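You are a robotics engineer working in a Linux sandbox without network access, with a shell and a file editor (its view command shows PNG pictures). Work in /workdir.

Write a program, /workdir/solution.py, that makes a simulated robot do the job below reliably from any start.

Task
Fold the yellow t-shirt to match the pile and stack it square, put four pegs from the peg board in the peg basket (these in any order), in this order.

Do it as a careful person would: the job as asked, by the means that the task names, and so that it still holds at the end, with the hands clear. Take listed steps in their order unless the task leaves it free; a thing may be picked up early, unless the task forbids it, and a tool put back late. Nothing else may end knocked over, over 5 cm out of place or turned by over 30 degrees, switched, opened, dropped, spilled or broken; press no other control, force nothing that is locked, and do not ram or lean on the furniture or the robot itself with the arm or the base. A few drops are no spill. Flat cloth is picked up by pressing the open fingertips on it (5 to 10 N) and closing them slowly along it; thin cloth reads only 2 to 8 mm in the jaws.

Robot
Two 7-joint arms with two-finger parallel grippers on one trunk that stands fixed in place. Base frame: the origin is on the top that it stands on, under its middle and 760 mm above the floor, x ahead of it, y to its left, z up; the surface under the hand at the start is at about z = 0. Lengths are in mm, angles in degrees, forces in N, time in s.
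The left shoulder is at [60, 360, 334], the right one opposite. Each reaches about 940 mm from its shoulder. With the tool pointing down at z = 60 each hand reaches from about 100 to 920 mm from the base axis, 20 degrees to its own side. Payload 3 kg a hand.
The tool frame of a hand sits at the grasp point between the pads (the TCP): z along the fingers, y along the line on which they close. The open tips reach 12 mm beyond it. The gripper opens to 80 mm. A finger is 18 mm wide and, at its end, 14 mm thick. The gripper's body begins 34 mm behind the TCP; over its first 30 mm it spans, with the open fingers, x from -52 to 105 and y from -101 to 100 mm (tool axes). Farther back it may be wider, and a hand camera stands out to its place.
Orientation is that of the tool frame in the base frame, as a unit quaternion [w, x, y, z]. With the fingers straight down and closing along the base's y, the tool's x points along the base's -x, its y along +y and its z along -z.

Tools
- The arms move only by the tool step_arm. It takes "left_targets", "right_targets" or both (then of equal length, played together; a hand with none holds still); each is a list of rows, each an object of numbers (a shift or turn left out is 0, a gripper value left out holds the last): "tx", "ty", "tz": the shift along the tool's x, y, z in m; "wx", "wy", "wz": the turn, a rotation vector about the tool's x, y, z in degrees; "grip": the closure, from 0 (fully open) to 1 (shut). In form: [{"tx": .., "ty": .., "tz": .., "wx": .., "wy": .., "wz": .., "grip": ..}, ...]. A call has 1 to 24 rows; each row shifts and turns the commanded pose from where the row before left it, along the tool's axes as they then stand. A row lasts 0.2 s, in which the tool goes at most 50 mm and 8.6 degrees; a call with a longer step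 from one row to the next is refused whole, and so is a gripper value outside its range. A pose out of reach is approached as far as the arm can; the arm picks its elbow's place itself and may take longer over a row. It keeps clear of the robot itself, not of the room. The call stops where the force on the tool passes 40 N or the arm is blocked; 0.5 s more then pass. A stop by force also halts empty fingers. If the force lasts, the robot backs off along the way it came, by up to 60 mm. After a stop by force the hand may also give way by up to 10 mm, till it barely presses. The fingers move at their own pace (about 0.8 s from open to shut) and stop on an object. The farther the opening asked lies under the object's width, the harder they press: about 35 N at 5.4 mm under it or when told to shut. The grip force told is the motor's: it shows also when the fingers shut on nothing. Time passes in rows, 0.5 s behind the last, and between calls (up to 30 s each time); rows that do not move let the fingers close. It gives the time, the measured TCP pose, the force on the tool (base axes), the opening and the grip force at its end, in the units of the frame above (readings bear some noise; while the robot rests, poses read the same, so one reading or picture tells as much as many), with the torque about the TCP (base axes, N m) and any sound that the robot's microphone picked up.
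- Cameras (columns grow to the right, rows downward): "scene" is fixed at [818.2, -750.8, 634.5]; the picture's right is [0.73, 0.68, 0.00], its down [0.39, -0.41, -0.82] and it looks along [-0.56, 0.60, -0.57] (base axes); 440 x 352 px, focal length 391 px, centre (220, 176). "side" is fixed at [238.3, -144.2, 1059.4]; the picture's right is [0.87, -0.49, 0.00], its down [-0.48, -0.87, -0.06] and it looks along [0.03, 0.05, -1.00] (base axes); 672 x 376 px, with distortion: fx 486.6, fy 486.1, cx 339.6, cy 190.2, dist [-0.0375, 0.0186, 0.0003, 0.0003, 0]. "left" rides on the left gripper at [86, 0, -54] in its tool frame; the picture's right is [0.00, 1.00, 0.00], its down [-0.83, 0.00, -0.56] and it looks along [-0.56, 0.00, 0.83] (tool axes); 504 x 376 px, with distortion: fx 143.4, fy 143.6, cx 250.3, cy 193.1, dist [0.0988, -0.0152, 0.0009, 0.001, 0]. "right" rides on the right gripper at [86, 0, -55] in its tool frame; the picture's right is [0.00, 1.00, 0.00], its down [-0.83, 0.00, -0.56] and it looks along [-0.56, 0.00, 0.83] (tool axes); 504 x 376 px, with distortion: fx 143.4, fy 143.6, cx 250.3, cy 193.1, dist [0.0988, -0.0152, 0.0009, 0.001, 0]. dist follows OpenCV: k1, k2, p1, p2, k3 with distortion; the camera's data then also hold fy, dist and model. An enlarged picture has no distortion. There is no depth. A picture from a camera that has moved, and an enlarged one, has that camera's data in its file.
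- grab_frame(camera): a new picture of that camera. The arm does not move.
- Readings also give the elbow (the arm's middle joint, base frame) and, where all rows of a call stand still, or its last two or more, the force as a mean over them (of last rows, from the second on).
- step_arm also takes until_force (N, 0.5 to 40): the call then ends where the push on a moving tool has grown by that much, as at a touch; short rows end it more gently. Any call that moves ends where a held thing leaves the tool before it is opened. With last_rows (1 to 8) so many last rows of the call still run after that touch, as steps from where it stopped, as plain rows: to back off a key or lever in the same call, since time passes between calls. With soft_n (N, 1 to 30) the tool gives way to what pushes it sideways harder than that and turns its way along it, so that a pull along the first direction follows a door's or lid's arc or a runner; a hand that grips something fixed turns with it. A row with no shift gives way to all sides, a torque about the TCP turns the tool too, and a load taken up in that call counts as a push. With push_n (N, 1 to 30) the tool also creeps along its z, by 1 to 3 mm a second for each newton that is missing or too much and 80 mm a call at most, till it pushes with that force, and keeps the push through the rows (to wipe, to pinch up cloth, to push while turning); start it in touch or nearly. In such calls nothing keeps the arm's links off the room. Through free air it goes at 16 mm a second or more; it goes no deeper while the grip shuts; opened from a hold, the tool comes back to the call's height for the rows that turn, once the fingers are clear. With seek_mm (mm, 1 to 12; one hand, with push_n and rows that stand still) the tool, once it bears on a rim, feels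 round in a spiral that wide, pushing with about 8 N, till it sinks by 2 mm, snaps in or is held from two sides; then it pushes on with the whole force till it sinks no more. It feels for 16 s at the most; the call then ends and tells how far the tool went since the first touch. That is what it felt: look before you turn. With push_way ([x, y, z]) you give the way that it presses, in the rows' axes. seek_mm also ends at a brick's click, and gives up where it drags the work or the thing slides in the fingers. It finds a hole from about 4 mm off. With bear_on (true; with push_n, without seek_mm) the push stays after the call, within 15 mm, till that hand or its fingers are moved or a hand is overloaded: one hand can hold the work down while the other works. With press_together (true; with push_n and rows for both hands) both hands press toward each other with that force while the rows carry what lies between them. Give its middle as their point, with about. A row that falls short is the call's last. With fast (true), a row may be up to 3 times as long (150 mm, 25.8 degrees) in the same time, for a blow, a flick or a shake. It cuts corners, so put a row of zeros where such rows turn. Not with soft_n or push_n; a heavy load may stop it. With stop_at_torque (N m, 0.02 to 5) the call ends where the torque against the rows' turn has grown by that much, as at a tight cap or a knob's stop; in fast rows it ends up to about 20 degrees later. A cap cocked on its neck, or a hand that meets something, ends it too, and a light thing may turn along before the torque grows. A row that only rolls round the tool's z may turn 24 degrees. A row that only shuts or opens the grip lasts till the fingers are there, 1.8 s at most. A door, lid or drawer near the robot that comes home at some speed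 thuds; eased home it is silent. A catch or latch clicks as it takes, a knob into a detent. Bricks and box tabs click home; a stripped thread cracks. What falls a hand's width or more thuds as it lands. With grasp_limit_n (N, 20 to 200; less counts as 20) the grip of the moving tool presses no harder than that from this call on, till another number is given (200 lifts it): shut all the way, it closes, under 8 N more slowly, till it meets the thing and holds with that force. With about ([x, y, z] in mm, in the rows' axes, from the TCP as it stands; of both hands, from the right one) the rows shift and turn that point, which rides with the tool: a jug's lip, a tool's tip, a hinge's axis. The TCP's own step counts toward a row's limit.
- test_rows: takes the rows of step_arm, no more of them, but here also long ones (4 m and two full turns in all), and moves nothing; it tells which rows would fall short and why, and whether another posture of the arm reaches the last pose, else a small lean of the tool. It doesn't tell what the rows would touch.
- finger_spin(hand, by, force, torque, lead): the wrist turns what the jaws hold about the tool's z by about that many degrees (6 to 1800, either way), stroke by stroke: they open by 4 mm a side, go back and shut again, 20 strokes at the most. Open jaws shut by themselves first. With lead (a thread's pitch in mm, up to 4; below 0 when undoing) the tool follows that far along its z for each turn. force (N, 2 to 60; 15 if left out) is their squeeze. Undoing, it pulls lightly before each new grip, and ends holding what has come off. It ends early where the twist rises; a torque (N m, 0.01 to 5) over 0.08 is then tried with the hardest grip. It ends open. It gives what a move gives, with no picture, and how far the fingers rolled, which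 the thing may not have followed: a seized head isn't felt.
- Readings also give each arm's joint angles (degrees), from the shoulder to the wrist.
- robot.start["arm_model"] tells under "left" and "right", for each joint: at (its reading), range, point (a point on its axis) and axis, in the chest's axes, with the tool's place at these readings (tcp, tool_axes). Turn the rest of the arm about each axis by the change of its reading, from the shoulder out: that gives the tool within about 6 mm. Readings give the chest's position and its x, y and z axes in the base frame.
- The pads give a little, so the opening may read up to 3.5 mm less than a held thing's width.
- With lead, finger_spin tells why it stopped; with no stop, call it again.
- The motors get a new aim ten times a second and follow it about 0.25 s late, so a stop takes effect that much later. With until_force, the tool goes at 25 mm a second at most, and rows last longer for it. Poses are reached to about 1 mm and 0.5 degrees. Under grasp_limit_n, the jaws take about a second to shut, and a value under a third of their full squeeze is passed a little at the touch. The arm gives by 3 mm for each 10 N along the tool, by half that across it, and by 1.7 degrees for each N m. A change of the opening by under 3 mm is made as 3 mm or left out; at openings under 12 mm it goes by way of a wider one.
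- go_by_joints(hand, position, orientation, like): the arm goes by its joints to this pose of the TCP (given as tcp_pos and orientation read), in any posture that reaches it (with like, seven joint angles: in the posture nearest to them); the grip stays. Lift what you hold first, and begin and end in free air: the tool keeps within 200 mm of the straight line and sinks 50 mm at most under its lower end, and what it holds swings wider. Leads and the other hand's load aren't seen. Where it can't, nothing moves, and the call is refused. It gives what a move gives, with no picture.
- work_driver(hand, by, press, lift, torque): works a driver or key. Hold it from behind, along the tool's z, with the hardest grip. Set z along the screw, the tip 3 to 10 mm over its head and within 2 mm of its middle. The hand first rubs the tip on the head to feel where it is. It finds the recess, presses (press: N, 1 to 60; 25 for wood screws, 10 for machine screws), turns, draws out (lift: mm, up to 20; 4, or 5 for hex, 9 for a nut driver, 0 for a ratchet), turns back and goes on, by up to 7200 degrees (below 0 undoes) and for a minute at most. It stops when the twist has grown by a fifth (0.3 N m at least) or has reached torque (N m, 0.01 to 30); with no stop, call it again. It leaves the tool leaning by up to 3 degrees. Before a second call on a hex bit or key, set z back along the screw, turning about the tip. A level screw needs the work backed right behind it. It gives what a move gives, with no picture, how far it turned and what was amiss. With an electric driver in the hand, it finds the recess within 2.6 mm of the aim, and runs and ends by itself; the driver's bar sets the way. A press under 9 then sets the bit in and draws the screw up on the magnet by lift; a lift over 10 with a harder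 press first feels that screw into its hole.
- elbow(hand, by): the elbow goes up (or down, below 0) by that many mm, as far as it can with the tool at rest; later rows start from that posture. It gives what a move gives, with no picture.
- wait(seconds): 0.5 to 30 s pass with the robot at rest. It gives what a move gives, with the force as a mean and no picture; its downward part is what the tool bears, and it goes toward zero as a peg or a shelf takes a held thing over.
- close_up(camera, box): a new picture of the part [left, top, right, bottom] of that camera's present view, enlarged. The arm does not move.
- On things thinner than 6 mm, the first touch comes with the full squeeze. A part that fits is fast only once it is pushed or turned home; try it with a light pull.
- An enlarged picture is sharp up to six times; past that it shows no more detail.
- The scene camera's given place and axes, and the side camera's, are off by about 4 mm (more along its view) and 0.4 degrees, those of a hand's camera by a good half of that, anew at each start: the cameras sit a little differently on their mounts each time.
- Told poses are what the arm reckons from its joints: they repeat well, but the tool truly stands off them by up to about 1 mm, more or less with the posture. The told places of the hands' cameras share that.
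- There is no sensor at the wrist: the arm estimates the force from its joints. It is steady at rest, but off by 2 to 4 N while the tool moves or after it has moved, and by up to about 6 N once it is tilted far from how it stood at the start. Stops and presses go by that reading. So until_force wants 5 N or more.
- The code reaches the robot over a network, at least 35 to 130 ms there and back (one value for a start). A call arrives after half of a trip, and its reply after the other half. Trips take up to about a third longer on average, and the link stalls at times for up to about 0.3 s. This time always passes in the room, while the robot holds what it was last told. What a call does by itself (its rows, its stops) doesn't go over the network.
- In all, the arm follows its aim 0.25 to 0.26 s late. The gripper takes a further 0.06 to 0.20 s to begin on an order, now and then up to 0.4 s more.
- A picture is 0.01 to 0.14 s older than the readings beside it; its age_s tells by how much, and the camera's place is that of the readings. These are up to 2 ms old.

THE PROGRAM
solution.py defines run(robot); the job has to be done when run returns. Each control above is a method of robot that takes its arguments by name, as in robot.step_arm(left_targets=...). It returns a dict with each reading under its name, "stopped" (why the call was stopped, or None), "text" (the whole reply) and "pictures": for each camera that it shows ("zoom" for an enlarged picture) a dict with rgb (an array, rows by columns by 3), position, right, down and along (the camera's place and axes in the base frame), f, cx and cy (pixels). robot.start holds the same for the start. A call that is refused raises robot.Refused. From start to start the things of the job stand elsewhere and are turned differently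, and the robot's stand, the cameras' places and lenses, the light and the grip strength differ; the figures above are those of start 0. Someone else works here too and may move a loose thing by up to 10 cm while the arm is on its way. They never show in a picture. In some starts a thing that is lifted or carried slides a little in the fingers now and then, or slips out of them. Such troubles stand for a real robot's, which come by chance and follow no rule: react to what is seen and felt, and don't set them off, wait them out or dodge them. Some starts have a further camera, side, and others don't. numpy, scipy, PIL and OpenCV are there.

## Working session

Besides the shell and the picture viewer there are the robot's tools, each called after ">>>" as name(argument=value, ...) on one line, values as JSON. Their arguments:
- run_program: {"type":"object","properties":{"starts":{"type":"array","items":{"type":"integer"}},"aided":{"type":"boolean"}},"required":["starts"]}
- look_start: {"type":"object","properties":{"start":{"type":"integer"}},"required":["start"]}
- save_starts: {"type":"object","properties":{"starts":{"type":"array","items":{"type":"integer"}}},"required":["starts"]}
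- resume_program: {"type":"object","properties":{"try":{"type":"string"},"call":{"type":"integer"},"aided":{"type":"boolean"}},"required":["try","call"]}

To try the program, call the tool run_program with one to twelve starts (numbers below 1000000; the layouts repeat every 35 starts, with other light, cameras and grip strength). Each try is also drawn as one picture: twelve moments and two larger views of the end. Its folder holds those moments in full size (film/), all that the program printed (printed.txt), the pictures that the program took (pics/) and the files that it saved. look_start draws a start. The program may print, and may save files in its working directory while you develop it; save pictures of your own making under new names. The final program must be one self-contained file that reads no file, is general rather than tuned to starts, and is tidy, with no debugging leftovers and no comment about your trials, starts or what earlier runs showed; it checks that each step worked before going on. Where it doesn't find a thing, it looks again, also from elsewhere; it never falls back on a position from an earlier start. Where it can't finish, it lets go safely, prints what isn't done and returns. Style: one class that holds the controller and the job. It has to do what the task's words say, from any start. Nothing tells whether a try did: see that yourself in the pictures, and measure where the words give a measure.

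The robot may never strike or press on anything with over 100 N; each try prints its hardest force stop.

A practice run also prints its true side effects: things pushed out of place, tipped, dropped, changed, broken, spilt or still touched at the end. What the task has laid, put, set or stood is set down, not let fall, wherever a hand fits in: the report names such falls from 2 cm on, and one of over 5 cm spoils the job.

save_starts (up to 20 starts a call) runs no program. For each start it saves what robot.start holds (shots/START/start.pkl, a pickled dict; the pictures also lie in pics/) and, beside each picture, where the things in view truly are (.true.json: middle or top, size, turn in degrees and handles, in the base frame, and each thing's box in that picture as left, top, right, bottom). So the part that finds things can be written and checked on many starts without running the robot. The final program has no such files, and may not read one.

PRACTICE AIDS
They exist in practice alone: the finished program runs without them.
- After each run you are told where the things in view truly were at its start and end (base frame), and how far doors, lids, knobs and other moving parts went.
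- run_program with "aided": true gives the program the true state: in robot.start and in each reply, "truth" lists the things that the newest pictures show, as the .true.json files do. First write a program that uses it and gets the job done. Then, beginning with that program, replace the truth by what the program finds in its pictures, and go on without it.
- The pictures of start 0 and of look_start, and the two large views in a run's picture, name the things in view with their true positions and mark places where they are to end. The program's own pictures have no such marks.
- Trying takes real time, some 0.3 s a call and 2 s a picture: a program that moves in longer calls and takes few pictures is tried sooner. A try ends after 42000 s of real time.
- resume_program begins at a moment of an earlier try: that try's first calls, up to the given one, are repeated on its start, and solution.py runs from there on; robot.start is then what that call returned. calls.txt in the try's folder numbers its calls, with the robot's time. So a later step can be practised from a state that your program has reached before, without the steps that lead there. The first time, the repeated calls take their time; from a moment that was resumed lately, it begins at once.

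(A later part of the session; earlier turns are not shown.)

```bash
cd /workdir; ls runs/008_start3; cat mo.py mo2.py dev/tv.py dev/fake.py dev/key.py | cut -c1-260; cat tmp/dry5.py; cat start0/pics/000_scene.true.json 2>/dev/null | head -c 2500; nproc; free -g
```

```text
01_survey.jpg
01_survey.pkl
02_c0.jpg
02_c0.pkl
03_c1.jpg
03_c1.pkl
04_hang.jpg
04_hang.pkl
05_c2.jpg
05_c2.pkl
06_c2.jpg
06_c2.pkl
07_side.jpg
07_side.pkl
08_side.jpg
08_side.pkl
09_pile.jpg
09_pile.pkl
10_packet.jpg
10_packet.pkl
calls.txt
film
film.png
joints.txt
log.txt
pics
printed.txt
solution.py
import sys,cv2,numpy as np,os
# usage: mo.py out ncols [scale] files...
out=sys.argv[1]; n=int(sys.argv[2]); fs=sys.argv[3:]
sc=1.0
try: sc=float(fs[0]); fs=fs[1:]
except: pass
ims=[]
for f in fs:
    im=cv2.imread(f)
    if im is None: continue
    if sc!=1: im=cv2.resize(im,None,fx=sc,fy=sc,interpolation=cv2.INTER_AREA if sc<1 else cv2.INTER_CUBIC)
    cv2.putText(im,os.path.basename(f)[:-4],(4,14),0,0.5,(0,255,0),1); ims.append(im)
h=max(i.shape[0] for i in ims); w=max(i.shape[1] for i in ims)
ims=[cv2.copyMakeBorder(i,0,h-i.shape[0],0,w-i.shape[1],0) for i in ims]
while len(ims)%n: ims.append(np.zeros_like(ims[0]))
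cv2.imwrite(out,np.vstack([np.hstack(ims[i:i+n]) for i in range(0,len(ims),n)]))
import sys,glob,cv2,numpy as np,os
# usage: mo2.py run scale pattern starts...   one row a start
run,sc,pat=sys.argv[1],float(sys.argv[2]),sys.argv[3].split(','); rows=[]
for s in sys.argv[4:]:
    ims=[]
    for f in sorted(glob.glob(f'runs/{run}_start{s}/[0-9]*.jpg')):
        n=os.path.basename(f)[:-4]
        if not any(n[3:].startswith(p) for p in pat): continue
        im=cv2.imread(f); im=cv2.resize(im,None,fx=sc*320/im.shape[0],fy=sc*320/im.shape[0],interpolation=cv2.INTER_AREA); cv2.putText(im,f'{s} {n}',(3,12),0,.45,(0,255,0),1); ims.append(im)
    if ims: rows.append(np.hstack(ims))
w=max(r.shape[1] for r in rows)
cv2.imwrite('tmp/o.jpg',np.vstack([cv2.copyMakeBorder(r,0,0,0,w-r.shape[1],0) for r in rows]))
import sys,pickle,glob,numpy as np,cv2
sys.path[:0]=['/workdir/dev']; from core import *
def load(f): return pickle.load(open(glob.glob('/workdir/runs/'+f+'.pkl')[0],'rb'))
def tr(d,name): 
    r=[t for t in d['truth'] or [] if t['name'].startswith(name) and 'centre' in t]; return r[0] if r else None
def top(d,c,a,w,h,z,sc=1.0):
    X,Y=np.meshgrid(np.arange(-w/2,w/2,1/sc),np.arange(h/2,-h/2,-1/sc)); g=np.asarray(c)[:2]+X[...,None]*heading(a)+Y[...,None]*heading(a+90)
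    im=np.ascontiguousarray(flatten(d['pic'],z,g)[0].astype(np.uint8)[:,:,::-1])
    px=lambda p:(int(((np.array(p[:2])-c[:2])@heading(a)+w/2)*sc),int((h/2-(np.array(p[:2])-c[:2])@heading(a+90))*sc))
    return im,px
def sheet(ims,n,out='/workdir/tmp/o.jpg'):
    h=max(i.shape[0] for i in ims); w=max(i.shape[1] for i in ims); ims=[cv2.copyMakeBorder(i,0,h-i.shape[0],0,w-i.shape[1],0) for i in ims]
    while len(ims)%n: ims.append(ims[0]*0)
    cv2.imwrite(out,np.vstack([np.hstack(ims[i:i+n]) for i in range(0,len(ims),n)]))
def label(im,t): cv2.putText(im,t,(3,13),0,.45,(0,255,0),1); return im
"""dry run: kinematic fake robot, checks row limits, reach and rough clearance"""
import sys, os, pickle, numpy as np, traceback
sys.path.insert(0,'/workdir/dev'); import kin
from scipy.spatial.transform import Rotation as Rot
class Refused(Exception): pass
def balls(h,q):
    p,R,pts,ax=kin.fk(h,q); B=[]
    def seg(a,b,r,tag,n=6):
        for t in np.linspace(0,1,n): B.append((*(a+(b-a)*t),r,tag))
    seg(pts[0]-[0,0,300],pts[0],75,0); seg(pts[0]-ax[1]*60,pts[0]+ax[1]*60,62,0,3)
    seg(pts[0],pts[3],62,1); seg(pts[3],pts[4],55,2); seg(pts[4],p-R[:,2]*210,48,3,3); seg(p-R[:,2]*270,p-R[:,2]*120,47,3,4)
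    seg(p+R@[-10,-68,-70],p+R@[-10,68,-70],38,4); seg(p+R@[50,0,-70],p+R@[78,0,-62],27,4,2)
    return np.array(B)
def where():
    return '>'.join(f.name for f in traceback.extract_stack() if f.name not in ('<module>','go','play','step_arm','where','check','run','travel'))
class Fake:
    Refused=Refused
    def __init__(s, start, pics=None):
        s.start=pickle.load(open(f'/workdir/shots/{start}/start.pkl','rb')); s.r=dict(s.start); s.pics=pics; s.q={h:np.array(s.r[h+'_joint angles']) for h in ('left','right')}; s.said=set()
    def check(s):
        A,B=balls('left',s.q['left']),balls('right',s.q['right']); out=[]
        D=np.linalg.norm(A[:,None,:3]-B[None,:,:3],axis=2)-A[:,None,3]-B[None,:,3]; i,j=np.unravel_index(D.argmin(),D.shape)
        out.append((D.min(),'arms L%d R%d'%(A[i,4],B[j,4])))
        for n,X in (('L',A),('R',B)):
            out.append(((np.hypot(X[:,0],X[:,1])-X[:,3]-25).min(),n+' pole'))
            a,b=X[X[:,4]<=1],X[X[:,4]>=3]; out.append(((np.linalg.norm(a[:,None,:3]-b[None,:,:3],axis=2)-a[:,None,3]-b[None,:,3]).min(),n+' self'))
        return min(out)
    def step_arm(s, **k):
        r=dict(s.r); S={}; worst=(1e9,); bad=None
        for h in ('left','right'):
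            if k.get(h+'_targets'):
                w,x,y,z=r[h+'_orientation']; S[h]=[np.array(r[h+'_tcp_pos']),Rot.from_quat([x,y,z,w]).as_matrix()]; n=len(k[h+'_targets']); assert n<=24
        for i in range(n):
            for h in S:
                row=k[h+'_targets'][i]; p,R=S[h]
                t=np.array([row.get(a,0) for a in ('tx','ty','tz')])*1000; w=np.array([row.get(a,0) for a in ('wx','wy','wz')]); m=3 if k.get('fast') else 1
                assert np.linalg.norm(t)<=50*m and np.linalg.norm(w)<=8.6*m,(t,w)
                assert not (k.get('fast') and 'push_n' in k)
                p=p+R@t; R=R@Rot.from_rotvec(w,degrees=True).as_matrix(); q=s.q[h].copy(); q[0]+=q[2]*.3*np.cos(np.radians(q[1])); q[2]*=.7; s.q[h],e=kin.ik(h,p,R,q,margin=1); S[h]=[p,R]
                if e>3 and (not bad or e>bad[0]): bad=(e.round(),h,p.round(),s.q[h].round())
                if 'grip' in row: r[h+'_gripper_width']=max(4,80*(1-row['grip'])); r[h+'_grip_force']=33*(row['grip']>.9)
            c=s.check()
            if c[0]<worst[0]: worst=(*c,[S[h][0].round() for h in S])
            if 'until_force' in k and len(S)==2 and np.linalg.norm(S['left'][0]-S['right'][0])>getattr(s,'taut',1e9): r['stopped']='as was asked'; break
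        else: r['stopped']=None
        if bad: print('REACH',where(),*bad)
        if worst[0]<25: print('CLOSE',where(),round(worst[0]),*worst[1:])
        for h,(p,R) in S.items():
            if 'push_n' in k: p=np.r_[p[:2],15]
            x,y,z,w=Rot.from_matrix(R).as_quat(); r[h+'_tcp_pos']=p; r[h+'_orientation']=[w,x,y,z]; r[h+'_joint angles']=s.q[h].round()
        r['time_s']+=n*0.2+0.65+2.5*('push_n' in k); r['text']=''; s.r=r; return r
    def go_by_joints(s,hand,position,orientation,like):
        w,x,y,z=orientation; s.q[hand],e=kin.ik(hand,np.array(position),Rot.from_quat([x,y,z,w]).as_matrix(),like); print('JOINTS',where(),hand,np.round(position),s.q[hand].round(),round(e))
        s.r=dict(s.r,**{hand+'_tcp_pos':position,hand+'_orientation':orientation,hand+'_joint angles':s.q[hand]}); return s.r
    def wait(s,seconds): s.r=dict(s.r,time_s=s.r['time_s']+seconds); return s.r
    def close_up(s,camera,box):
        p,t=s.pics(s,camera); return dict(pictures={'zoom':p,camera:p},truth=t)
    def grab_frame(s,camera): return s.close_up(camera,None)
KEY = {6655: 0, 5560: 10, 4828: 2, 5958: 3, 5554: 4, 5540: 5, 5354: 6, 5565: 13, 5980: 8, 5576: 24, 6035: 11, 5674: 12, 5573: 14, 5537: 15, 5491: 16, 5581: 17, 5299: 18, 5424: 19, 5893: 20, 5744: 21, 5497: 22, 4841: 23, 5571: 25, 6212: 26, 5587: 27, 6020: 28, 
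import sys,os,pickle,numpy as np,cv2
sys.path[:0]=['/workdir','/workdir/dev']; os.makedirs('/workdir/tmp/dry',exist_ok=True); os.chdir('/workdir/tmp/dry')
from fake import Fake; import solution as S; from solution import *
def poly(P):
    m=np.zeros(GRID.shape[:2],np.uint8); cv2.fillPoly(m,[np.round((np.array(P)-ORIGIN)/CELL).astype(np.int32)],1); return m>0
half=[(0,155),(260,155),(237,181),(310,236),(390,130),(420,55)]
for st,pile in ((9,((325,330),10)),(1,((432,273),-18)),(26,((350,390),-10)),(4,((420,370),25))):
    d=pickle.load(open(f'/workdir/runs/007_start{st}/01_survey.pkl','rb')); hf=pickle.load(open(f'/workdir/runs/007_start{st}/06_half.pkl','rb'))
    cur=[d]; r=Fake(st,lambda s,c:(cur[0]['pic'],cur[0]['truth'])); j=Job(r); j.var=st; j.swapfold=int(sys.argv[1]); j.survey(); print('==',st,j.edge,j.lo,j.hi)
    j.ends=None; m=j.look('a'); p=j.choose(m); print(p, j.thing('yellow')['own_corners']); r.taut=480; j.spread(*p); print('t',r.r['time_s'])
    if st!=1:
        cur[0]=hf; m=j.look('b'); p=j.choose(m); print(p); r.taut=300; j.spread(*p)
    j.look('c'); r.taut=290; j.lay_by_hem(np.array([250,j.mid+140]),np.array([250,j.mid-140])); print('t',r.r['time_s'])
    j.look('c'); j.turn(*j.ends); j.look('d'); j.lay_by_hem(*j.ends[::-1]); j.look('e'); print('t',r.r['time_s'])
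    o=np.array([max(j.edge-430,165),j.mid/4]); m=poly([o+p for p in half]+[o+(v,-u) for v,u in half[::-1]])
    j.truth=[dict(name='yellow',centre=0,own_corners=[[*(o+p),0] for p in ((0,155),(0,-155),(310,236),(310,-236))],neck=[*(o+(410,0)),0],lies_open=1,top_z=0)]
    ms=[m&(GRID[...,1]<o[1]+95),m&(abs(GRID[...,1]-o[1])<95),m&(abs(GRID[...,1]-o[1])<95)&(GRID[...,0]>o[0]+191)]
    def look(n,z=0): j.clear(left=j.view('left'),right=j.park('right')); return ms.pop(0)
    def pl(n='p'): j.clear(left=j.view('left',380,300,480),right=j.park('right')); return np.array(pile[0],float),pile[1],229,189
    j.look=look; j.pile=pl; j.fold(m); print('t',r.r['time_s'])
2
               total        used        free      shared  buff/cache   available
Mem:               3           0           3           0           0           3
Swap:              0           0           0
```

View /workdir/start0/pics/000_side.png

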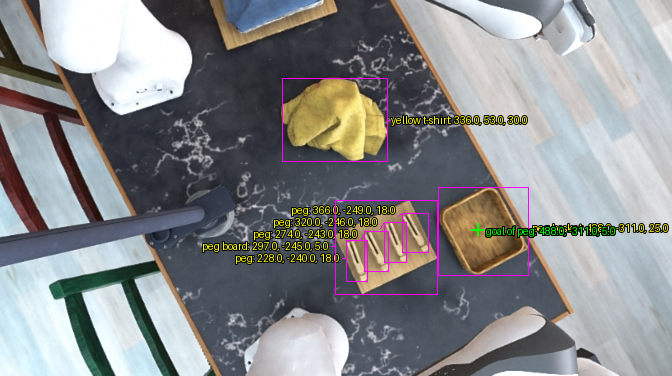

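```bash
cd /workdir; python3 mo2.py 008 0.8 c2,side,pile,packet,stack 0 1 2 3 24; python3 -c "
import cv2; print(cv2.imread('tmp/o.jpg').shape)"; cat runs/008_start3/printed.txt | head -30
```

```text
(1280, 1808, 3)
crash
```

View /workdir/tmp/o.jpg

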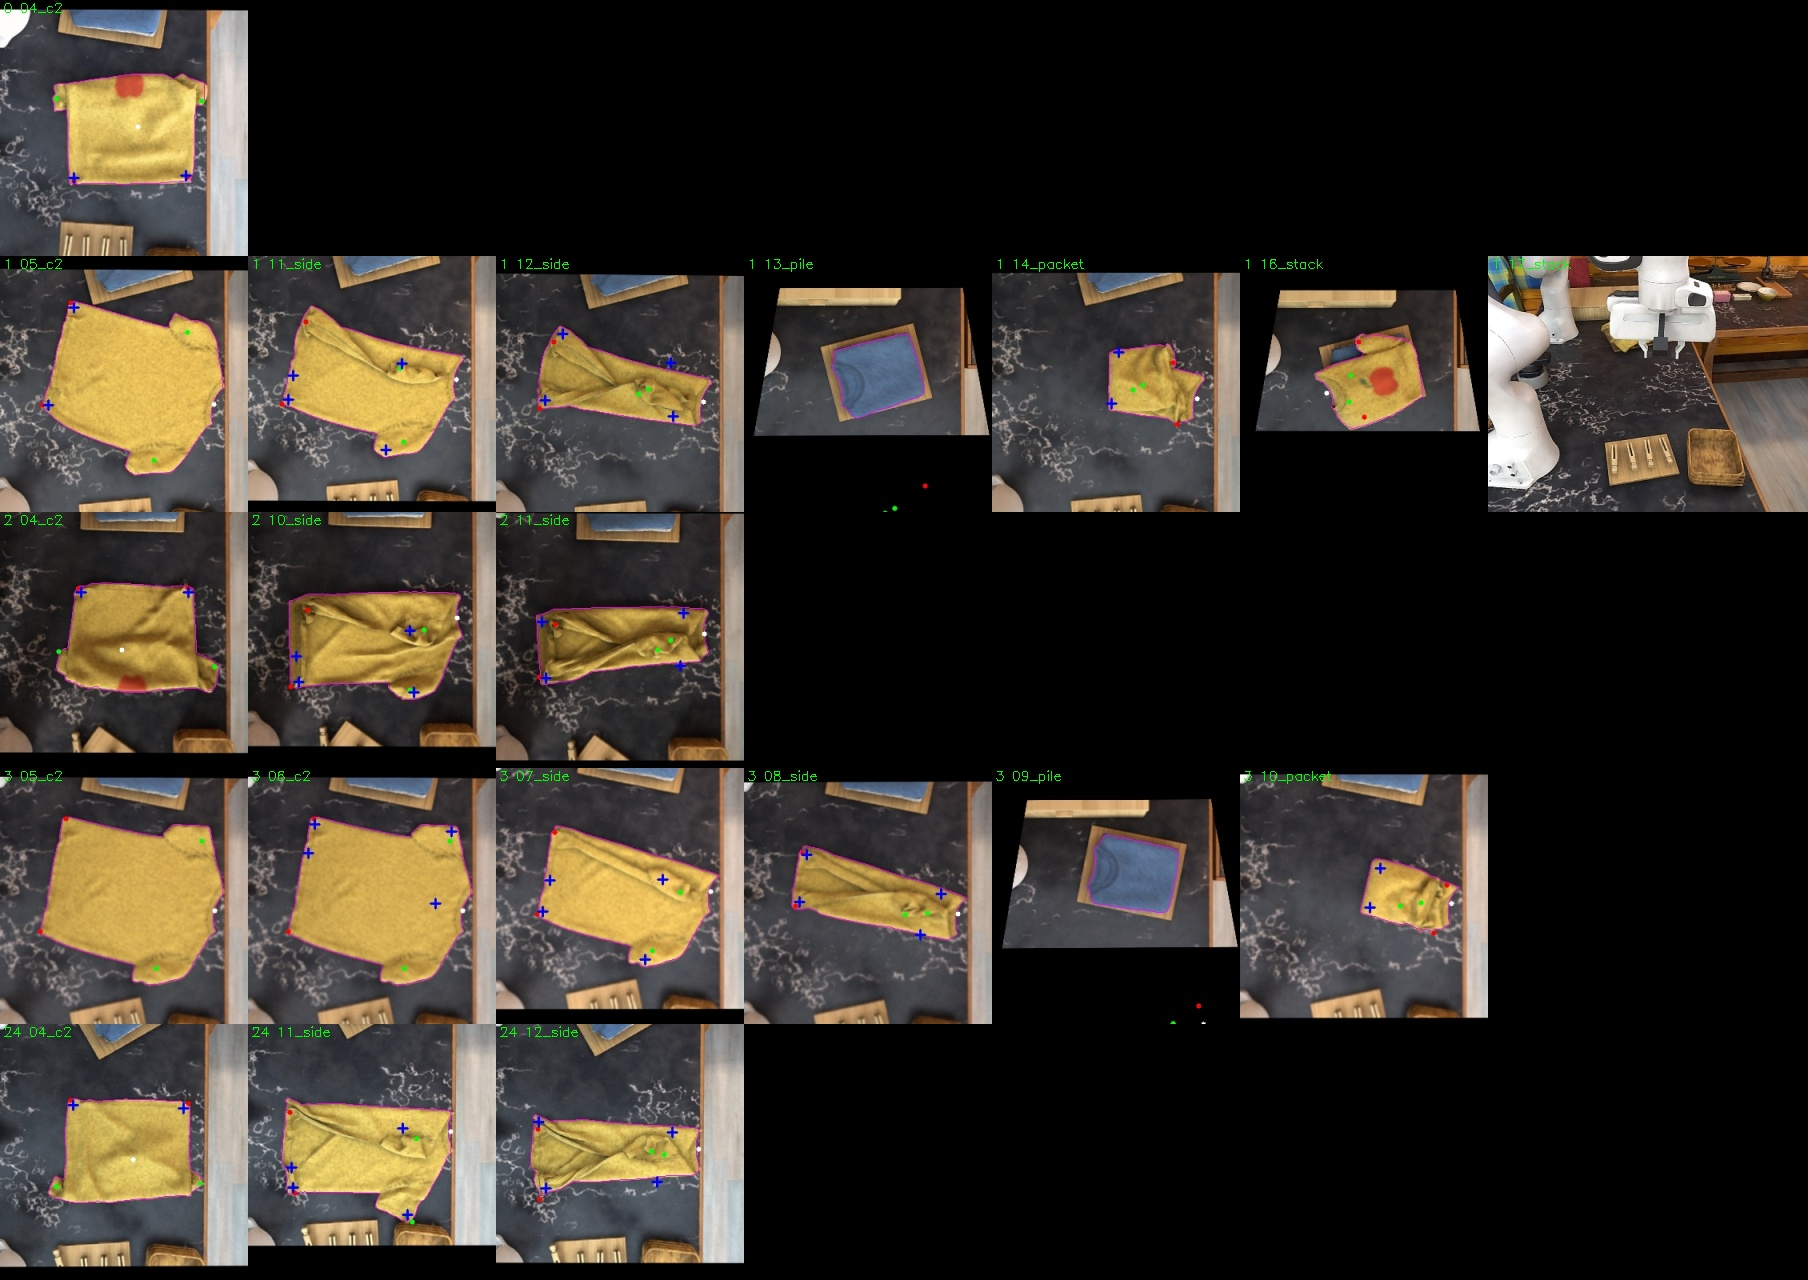

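```bash
cd /workdir; ls runs/004_start0 | head -30; (head -30 runs/004_start0/log.txt 2>/dev/null || head -30 runs/004_start0/printed.txt) | cut -c1-140; echo; grep '^\[' runs/008_start3/log.txt | cut -c1-200; cat runs/008_start3/calls.txt | head -30 | cut -c1-100
```

```text
calls.txt
film
film.png
hang_right.pkl
hang_right.png
hang_right_z.pkl
hang_right_z.png
hang_scene.pkl
hang_scene.png
pics
pile.pkl
pile.png
pile_z.pkl
pile_z.png
printed.txt
shirt_z.pkl
shirt_z.png
solution.py
[0s|0.0] start L [665.5, 6.5, 302.9] [0.0, 0.0, 0.0] 80.1 R [389.2, -472.0, 351.2] [0.0, 0.0, 0.0] 80.1 None
/workdir/runs/004_start0 [{'name': 'yellow t-shirt', 'centre': [336.0, 53.0, 30.0], 'corners': [[227.0, 54.0, 11.0], [376.0, -61.0, 8.0], [4
[7s|2.6] moved L [379.1, 299.6, 299.2] [-0.1, -0.3, -0.1] 80.1 R [299.6, -299.9, 400.7] [0.4, 0.4, -0.2] 80.1 None
time_s: 2.6
left_tcp_pos: [379.1, 299.6, 299.2]
left_orientation: [-0.256, -0.002, 0.967, -0.001]
left_ft_force: [-0.1, -0.3, -0.1]
left_wrist_torque: [-0.02, -0.21, -0.28]
left_gripper_width: 80.1
left_grip_force: 0.1
left_joint angles: [10.8, -17.9, -2.5, 140.6, 3.6, 86.7, 7.7]
left_elbow: [42.0, 367.0, 660.1]
right_tcp_pos: [299.6, -299.9, 400.7]
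right_orientation: [0.001, -0.001, 1.0, -0.001]
right_ft_force: [0.4, 0.4, -0.2]
right_wrist_torque: [-0.05, -0.04, 0.04]
right_gripper_width: 80.1
right_grip_force: 0.1
right_joint angles: [-6.0, -61.9, 13.9, 155.2, 12.1, 85.9, -0.4]
right_elbow: [-178.3, -315.1, 553.1]
left joints allow a turn about the tool's z of: [280.0, -110.0]
right joints allow a turn about the tool's z of: [130.0, -280.0]
chest position: [0.1, -0.2, 334.0]
chest axes: [[1.0, 0.0001, 0.0], [-0.0001, 1.0, 0.0], [0.0, 0.0, 1.0]] []
[9s|2.6] pic L [379.1, 299.6, 299.2] [-0.1, -0.3, -0.1] 80.1 R [299.6, -299.9, 400.7] [0.4, 0.4, -0.2] 80.1 None
[10s|2.6] zoom (376, 504, 3) {'position': array([331.6, 299.2, 388. ]), 'right': array([-2.6e-03,  1.0e+00, -6.0e-04]), 'down': array([0.997
1.96 times; it has an f, cx and cy of its own [{'name': 'yellow t-shirt', 'centre': [336.0, 53.0, 30.0], 'corners': [[227.0, 54.0, 11.0], [3
[14s|5.2] over L [336.5, 53.6, 300.3] [0.0, 0.2, -1.5] 80.1 R [299.7, -300.2, 400.0] [0.1, 0.8, -0.3] 80.1 None
[31s|7.8] down L [336.1, 53.4, 50.3] [1.1, 1.3, 3.9] 80.1 R [299.7, -300.4, 400.0] [-0.1, 1.1, -0.2] 80.1 None
[103s|10.9] shut L [336.3, 52.2, 50.6] [1.1, 0.6, 3.2] 9.1 R [299.7, -300.2, 400.0] [-0.1, 1.0, -0.1] 80.1 None

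[   4|  1.8] {'fast': True} 6 L 340 -20 560 (0 -0 0) F -2 -1 0 w40.0 g0 j-5/15 R 399 -400 340 (1 0 -0) F 0 -0 -1 w40.0 g0 j-38/-5
[  10|  3.8] {'fast': True} 5 L 325 27 141 (1 -2 -1) F -1 -0 2 w36.0 g0 j0/15 R 450 -138 141 (-3 -0 -1) F 0 0 0 w36.0 g0 j3/7
[  24|  5.2] {} 4 L 325 24 23 (1 1 1) F -1 -1 2 w36.0 g0 j22/5 R 448 -139 24 (-0 0 0) F 0 -1 1 w36.0 g0 j23/4
[ 102|  7.8] {'push_n': 7} 4 L 326 25 17 (-0 -0 6) F -2 -2 6 w3.0 g24 j23/4 R 448 -138 16 (-0 -1 7) F 0 -1 5 w4.0 g23 j25/3
[ 175|  9.9] {'fast': True} 8 L 241 88 477 (-1 -0 3) F -1 0 -2 w3.0 g24 j-42/7 R 241 -114 478 (-1 -1 2) F -1 0 -1 w3.5 g23 j-48/18
[ 326| 15.6] {'until_force': 6} 24 L 241 207 478 (1 0 -1) F -2 -2 0 w3.0 g24 j-58/-1 R 240 -234 477 (1 0 0) F 0 1 0 w3.5 g23 j-62/5
[ 386| 17.8] {'until_force': 6} 12 L 241 238 477 (0 29 0) F -2 -8 1 w3.0 g24 j-62/-3 R 242 -264 478 (-1 -29 -1) F -0 5 0 w3.5 g23 j-64/1
[ 483| 21.2] {'fast': True} 14 L 579 193 70 (0 -2 0) F -1 -1 1 w3.0 g25 j26/-14 R 579 -245 70 (-0 -0 0) F -1 0 -1 w3.5 g22 j24/-3
[ 511| 22.4] {} 1 L 579 193 70 (0 0 0) F -1 -1 0 w36.0 g0 j26/-14 R 579 -245 70 (0 0 0) F -1 0 -1 w35.5 g0 j24/-3
[ 528| 25.3] {'fast': True} 8 L 342 -34 561 (-2 -3 -1) F -1 0 -1 w40.0 g0 j-2/5 R 400 -400 340 (0 0 0) F -0 0 -1 w39.5 g0 j-38/-11
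[ 536| 27.9] {'fast': True} 5 L 362 94 140 (3 -1 0) F -1 -1 -1 w30.0 g0 j-2/-8 R 370 -193 139 (1 1 1) F -1 -0 0 w29.5 g0 j-8/12
[ 563| 30.0] {} 4 L 365 94 24 (0 0 -0) F -0 -1 0 w30.0 g0 j20/-4 R 371 -192 25 (-0 0 -1) F -0 -1 -0 w29.5 g0 j16/3
[ 605| 32.0] {'push_n': 7} 4 L 366 93 16 (-1 1 8) F -1 0 7 w2.0 g24 j22/-3 R 371 -194 15 (-1 1 10) F -3 0 18 w2.8 g24 j19/1
[ 663| 34.5] {'fast': True} 9 L 584 118 477 (-0 -2 3) F -0 -1 -2 w2.0 g24 j3/-18 R 584 -168 477 (-0 -2 3) F -1 -0 0 w2.8 g24 j0/16
[ 705| 36.8] {'until_force': 6} 6 L 584 142 478 (0 3 -1) F -0 -5 0 w2.0 g24 j1/-19 R 585 -192 477 (-1 -3 0) F -0 4 -2 w2.8 g24 j-1/15
[ 807| 41.5] {} 20 L 219 152 24 (-2 3 2) F -1 -4 -1 w2.0 g24 j10/-3 R 197 -171 25 (-2 3 1) F 0 3 -0 w2.8 g24 j11/26
[ 833| 42.7] {} 1 L 219 153 24 (-0 -1 0) F -1 -2 -1 w30.0 g0 j10/-3 R 196 -172 25 (1 1 0) F -1 1 -1 w29.8 g0 j11/26
[ 854| 45.0] {'fast': True} 8 L 338 -38 560 (2 1 0) F -1 -4 -1 w40.0 g0 j-2/5 R 401 -401 338 (-1 1 2) F 0 -1 -2 w39.8 g0 j-37/-3
[ 861| 47.6] {'fast': True} 8 L 567 156 141 (1 -3 -1) F -3 -0 -1 w30.0 g0 j17/-14 R 229 173 139 (-2 -0 1) F 0 -0 -0 w29.8 g0 j25/43
[ 872| 49.0] {} 4 L 568 153 24 (-1 0 -0) F -1 -1 0 w30.0 g0 j33/-8 R 227 174 24 (-0 -1 0) F -0 -0 0 w29.8 g0 j39/30
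[ 936| 51.5] {'push_n': 7} 4 R 228 174 15 (-1 -0 9) F -0 0 6 w2.5 g24 j40/29 L 569 152 16 (-0 1 8) F -2 0 7 w4.0 g24 j34/-7
[1005| 54.1] {} 10 L 528 -25 30 (0 -1 2) F -2 -1 1 w4.0 g24 j38/-6 R 210 98 30 (0 1 2) F 1 0 0 w2.5 g24 j30/29
[1038| 55.3] {} 1 L 528 -25 30 (0 -0 0) F -1 -2 1 w30.0 g0 j38/-6 R 211 98 30 (-0 0 0) F 0 0 0 w30.5 g0 j30/29
[1068| 58.5] {'fast': True} 12 L 340 -39 560 (0 2 0) F -0 -2 0 w40.0 g0 j-1/6 R 401 -398 342 (-1 -2 -2) F -1 -0 -0 w40.5 g0 j-37/-4
[1074| 60.6] {'fast': True} 6 L 176 -89 140 (1 -1 -0) F -1 -2 -2 w30.0 g0 j6/16 R 433 -210 140 (-2 0 0) F 0 -1 -0 w30.5 g0 j-1/17
[1088| 62.0] {} 4 L 177 -90 24 (-0 0 0) F -2 -0 -0 w30.0 g0 j25/7 R 431 -211 24 (1 1 -0) F -1 -1 2 w30.5 g0 j20/8
[1236| 68.2] {'push_n': 7} 4 L 177 -91 15 (-0 0 9) F -3 -0 6 w3.2 g24 j26/6 R 431 -212 16 (-0 1 8) F -3 -0 7 w4.0 g9 j22/7
[1301| 70.9] {} 11 L 193 -12 30 (0 -1 2) F -1 -3 0 w3.5 g24 j18/6 R 474 -10 29 (1 -0 3) F -2 -1 2 w3.8 g8 j33/19
[1339| 72.1] {} 1 L 193 -12 30 (0 0 -0) F -2 -2 0 w30.2 g0 j18/6 R 474 -9 29 (0 -0 0) F -1 -0 3 w29.2 g0 j33/19
[1372| 74.9] {'fast': True} 10 L 339 -35 560 (1 -2 0) F -3 -1 -0 w40.5 g0 j-2/13 R 400 -401 338 (-0 1 2) F -1 -0 0 w39.8 g0 j-37/2
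[1378| 77.0] {'fast': True} 6 L 279 106 141 (-2 -1 -1) F -1 -1 -1 w36.5 g0 j-12/5 R 198 -16 138 (-1 1 3) F -0 0 -1 w35.8 g0 j-13/65
[1392| 78.9] {} 5 L 215 105 28 (0 0 0) F -0 -1 1 w36.5 g0 j13/-6 R 196 -13 28 (1 -2 0) F 0 -1 -0 w35.8 g0 j21/27
[1465| 81.6] {'push_n': 7} 4 L 217 105 20 (-1 -1 8) F -1 -1 6 w3.2 g24 j15/-10 R 196 -13 19 (-0 -0 9) F 0 -2 7 w4.0 g24 j23/24
[1572| 85.4] {} 16 L 552 6 42 (-0 -0 3) F -1 -2 1 w3.0 g24 j36/7 R 501 -97 42 (-0 1 3) F -0 -1 1 w4.0 g24 j31/30
[1609| 86.6] {} 1 L 552 6 42 (1 -0 -0) F -1 -2 0 w36.0 g0 j36/7 R 501 -97 42 (0 0 -0) F -0 -1 0 w36.0 g0 j31/30
[1661| 89.4] {'fast': True} 9 L 379 288 481 (1 2 -1) F -3 -1 0 w40.0 g0 j-39/11 R 400 -398 341 (0 -2 -1) F 1 0 -0 w40.0 g0 j-39/17
[1667| 91.0] {'fast': True} 4 L 341 -37 560 (-1 -0 0) F -1 -1 -2 w40.0 g0 j-2/44 R 400 -400 340 (-0 0 -0) F 0 0 -1 w40.0 g0 j-39/17
[1680| 95.8] {'fast': True} 5 L 410 46 138 (1 -0 2) F -1 10 2 w66.0 g0 j-35/-103 R 384 -54 138 (1 2 2) F 0 -11 -3 w66.0 g0 j9/63
[1690| 99.5] joints left L 414 40 158 (-4 6 -18) F 2 -5 39 w66.0 g0 j4/1
[1692|100.3] joints left L 414 40 158 (-4 6 -18) F 2 -5 38 w66.0 g0 j4/1
1 1.8 s step_arm
2 1.9 s close_up
3 2.1 s close_up
4 3.8 s step_arm
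5 5.2 s step_arm
6 7.8 s step_arm
7 9.9 s step_arm
8 15.6 s step_arm
9 17.8 s step_arm
10 21.2 s step_arm
11 22.4 s step_arm
12 25.3 s step_arm
13 25.4 s close_up
14 27.9 s step_arm
15 30.0 s step_arm
16 32.0 s step_arm
17 34.5 s step_arm
18 36.8 s step_arm
19 36.8 s grab_frame
20 41.5 s step_arm
21 42.7 s step_arm
22 45.0 s step_arm
23 45.1 s close_up
24 47.6 s step_arm
25 49.0 s step_arm
26 51.5 s step_arm
27 54.1 s step_arm
28 55.3 s step_arm
29 58.5 s step_arm
30 58.6 s close_up
```

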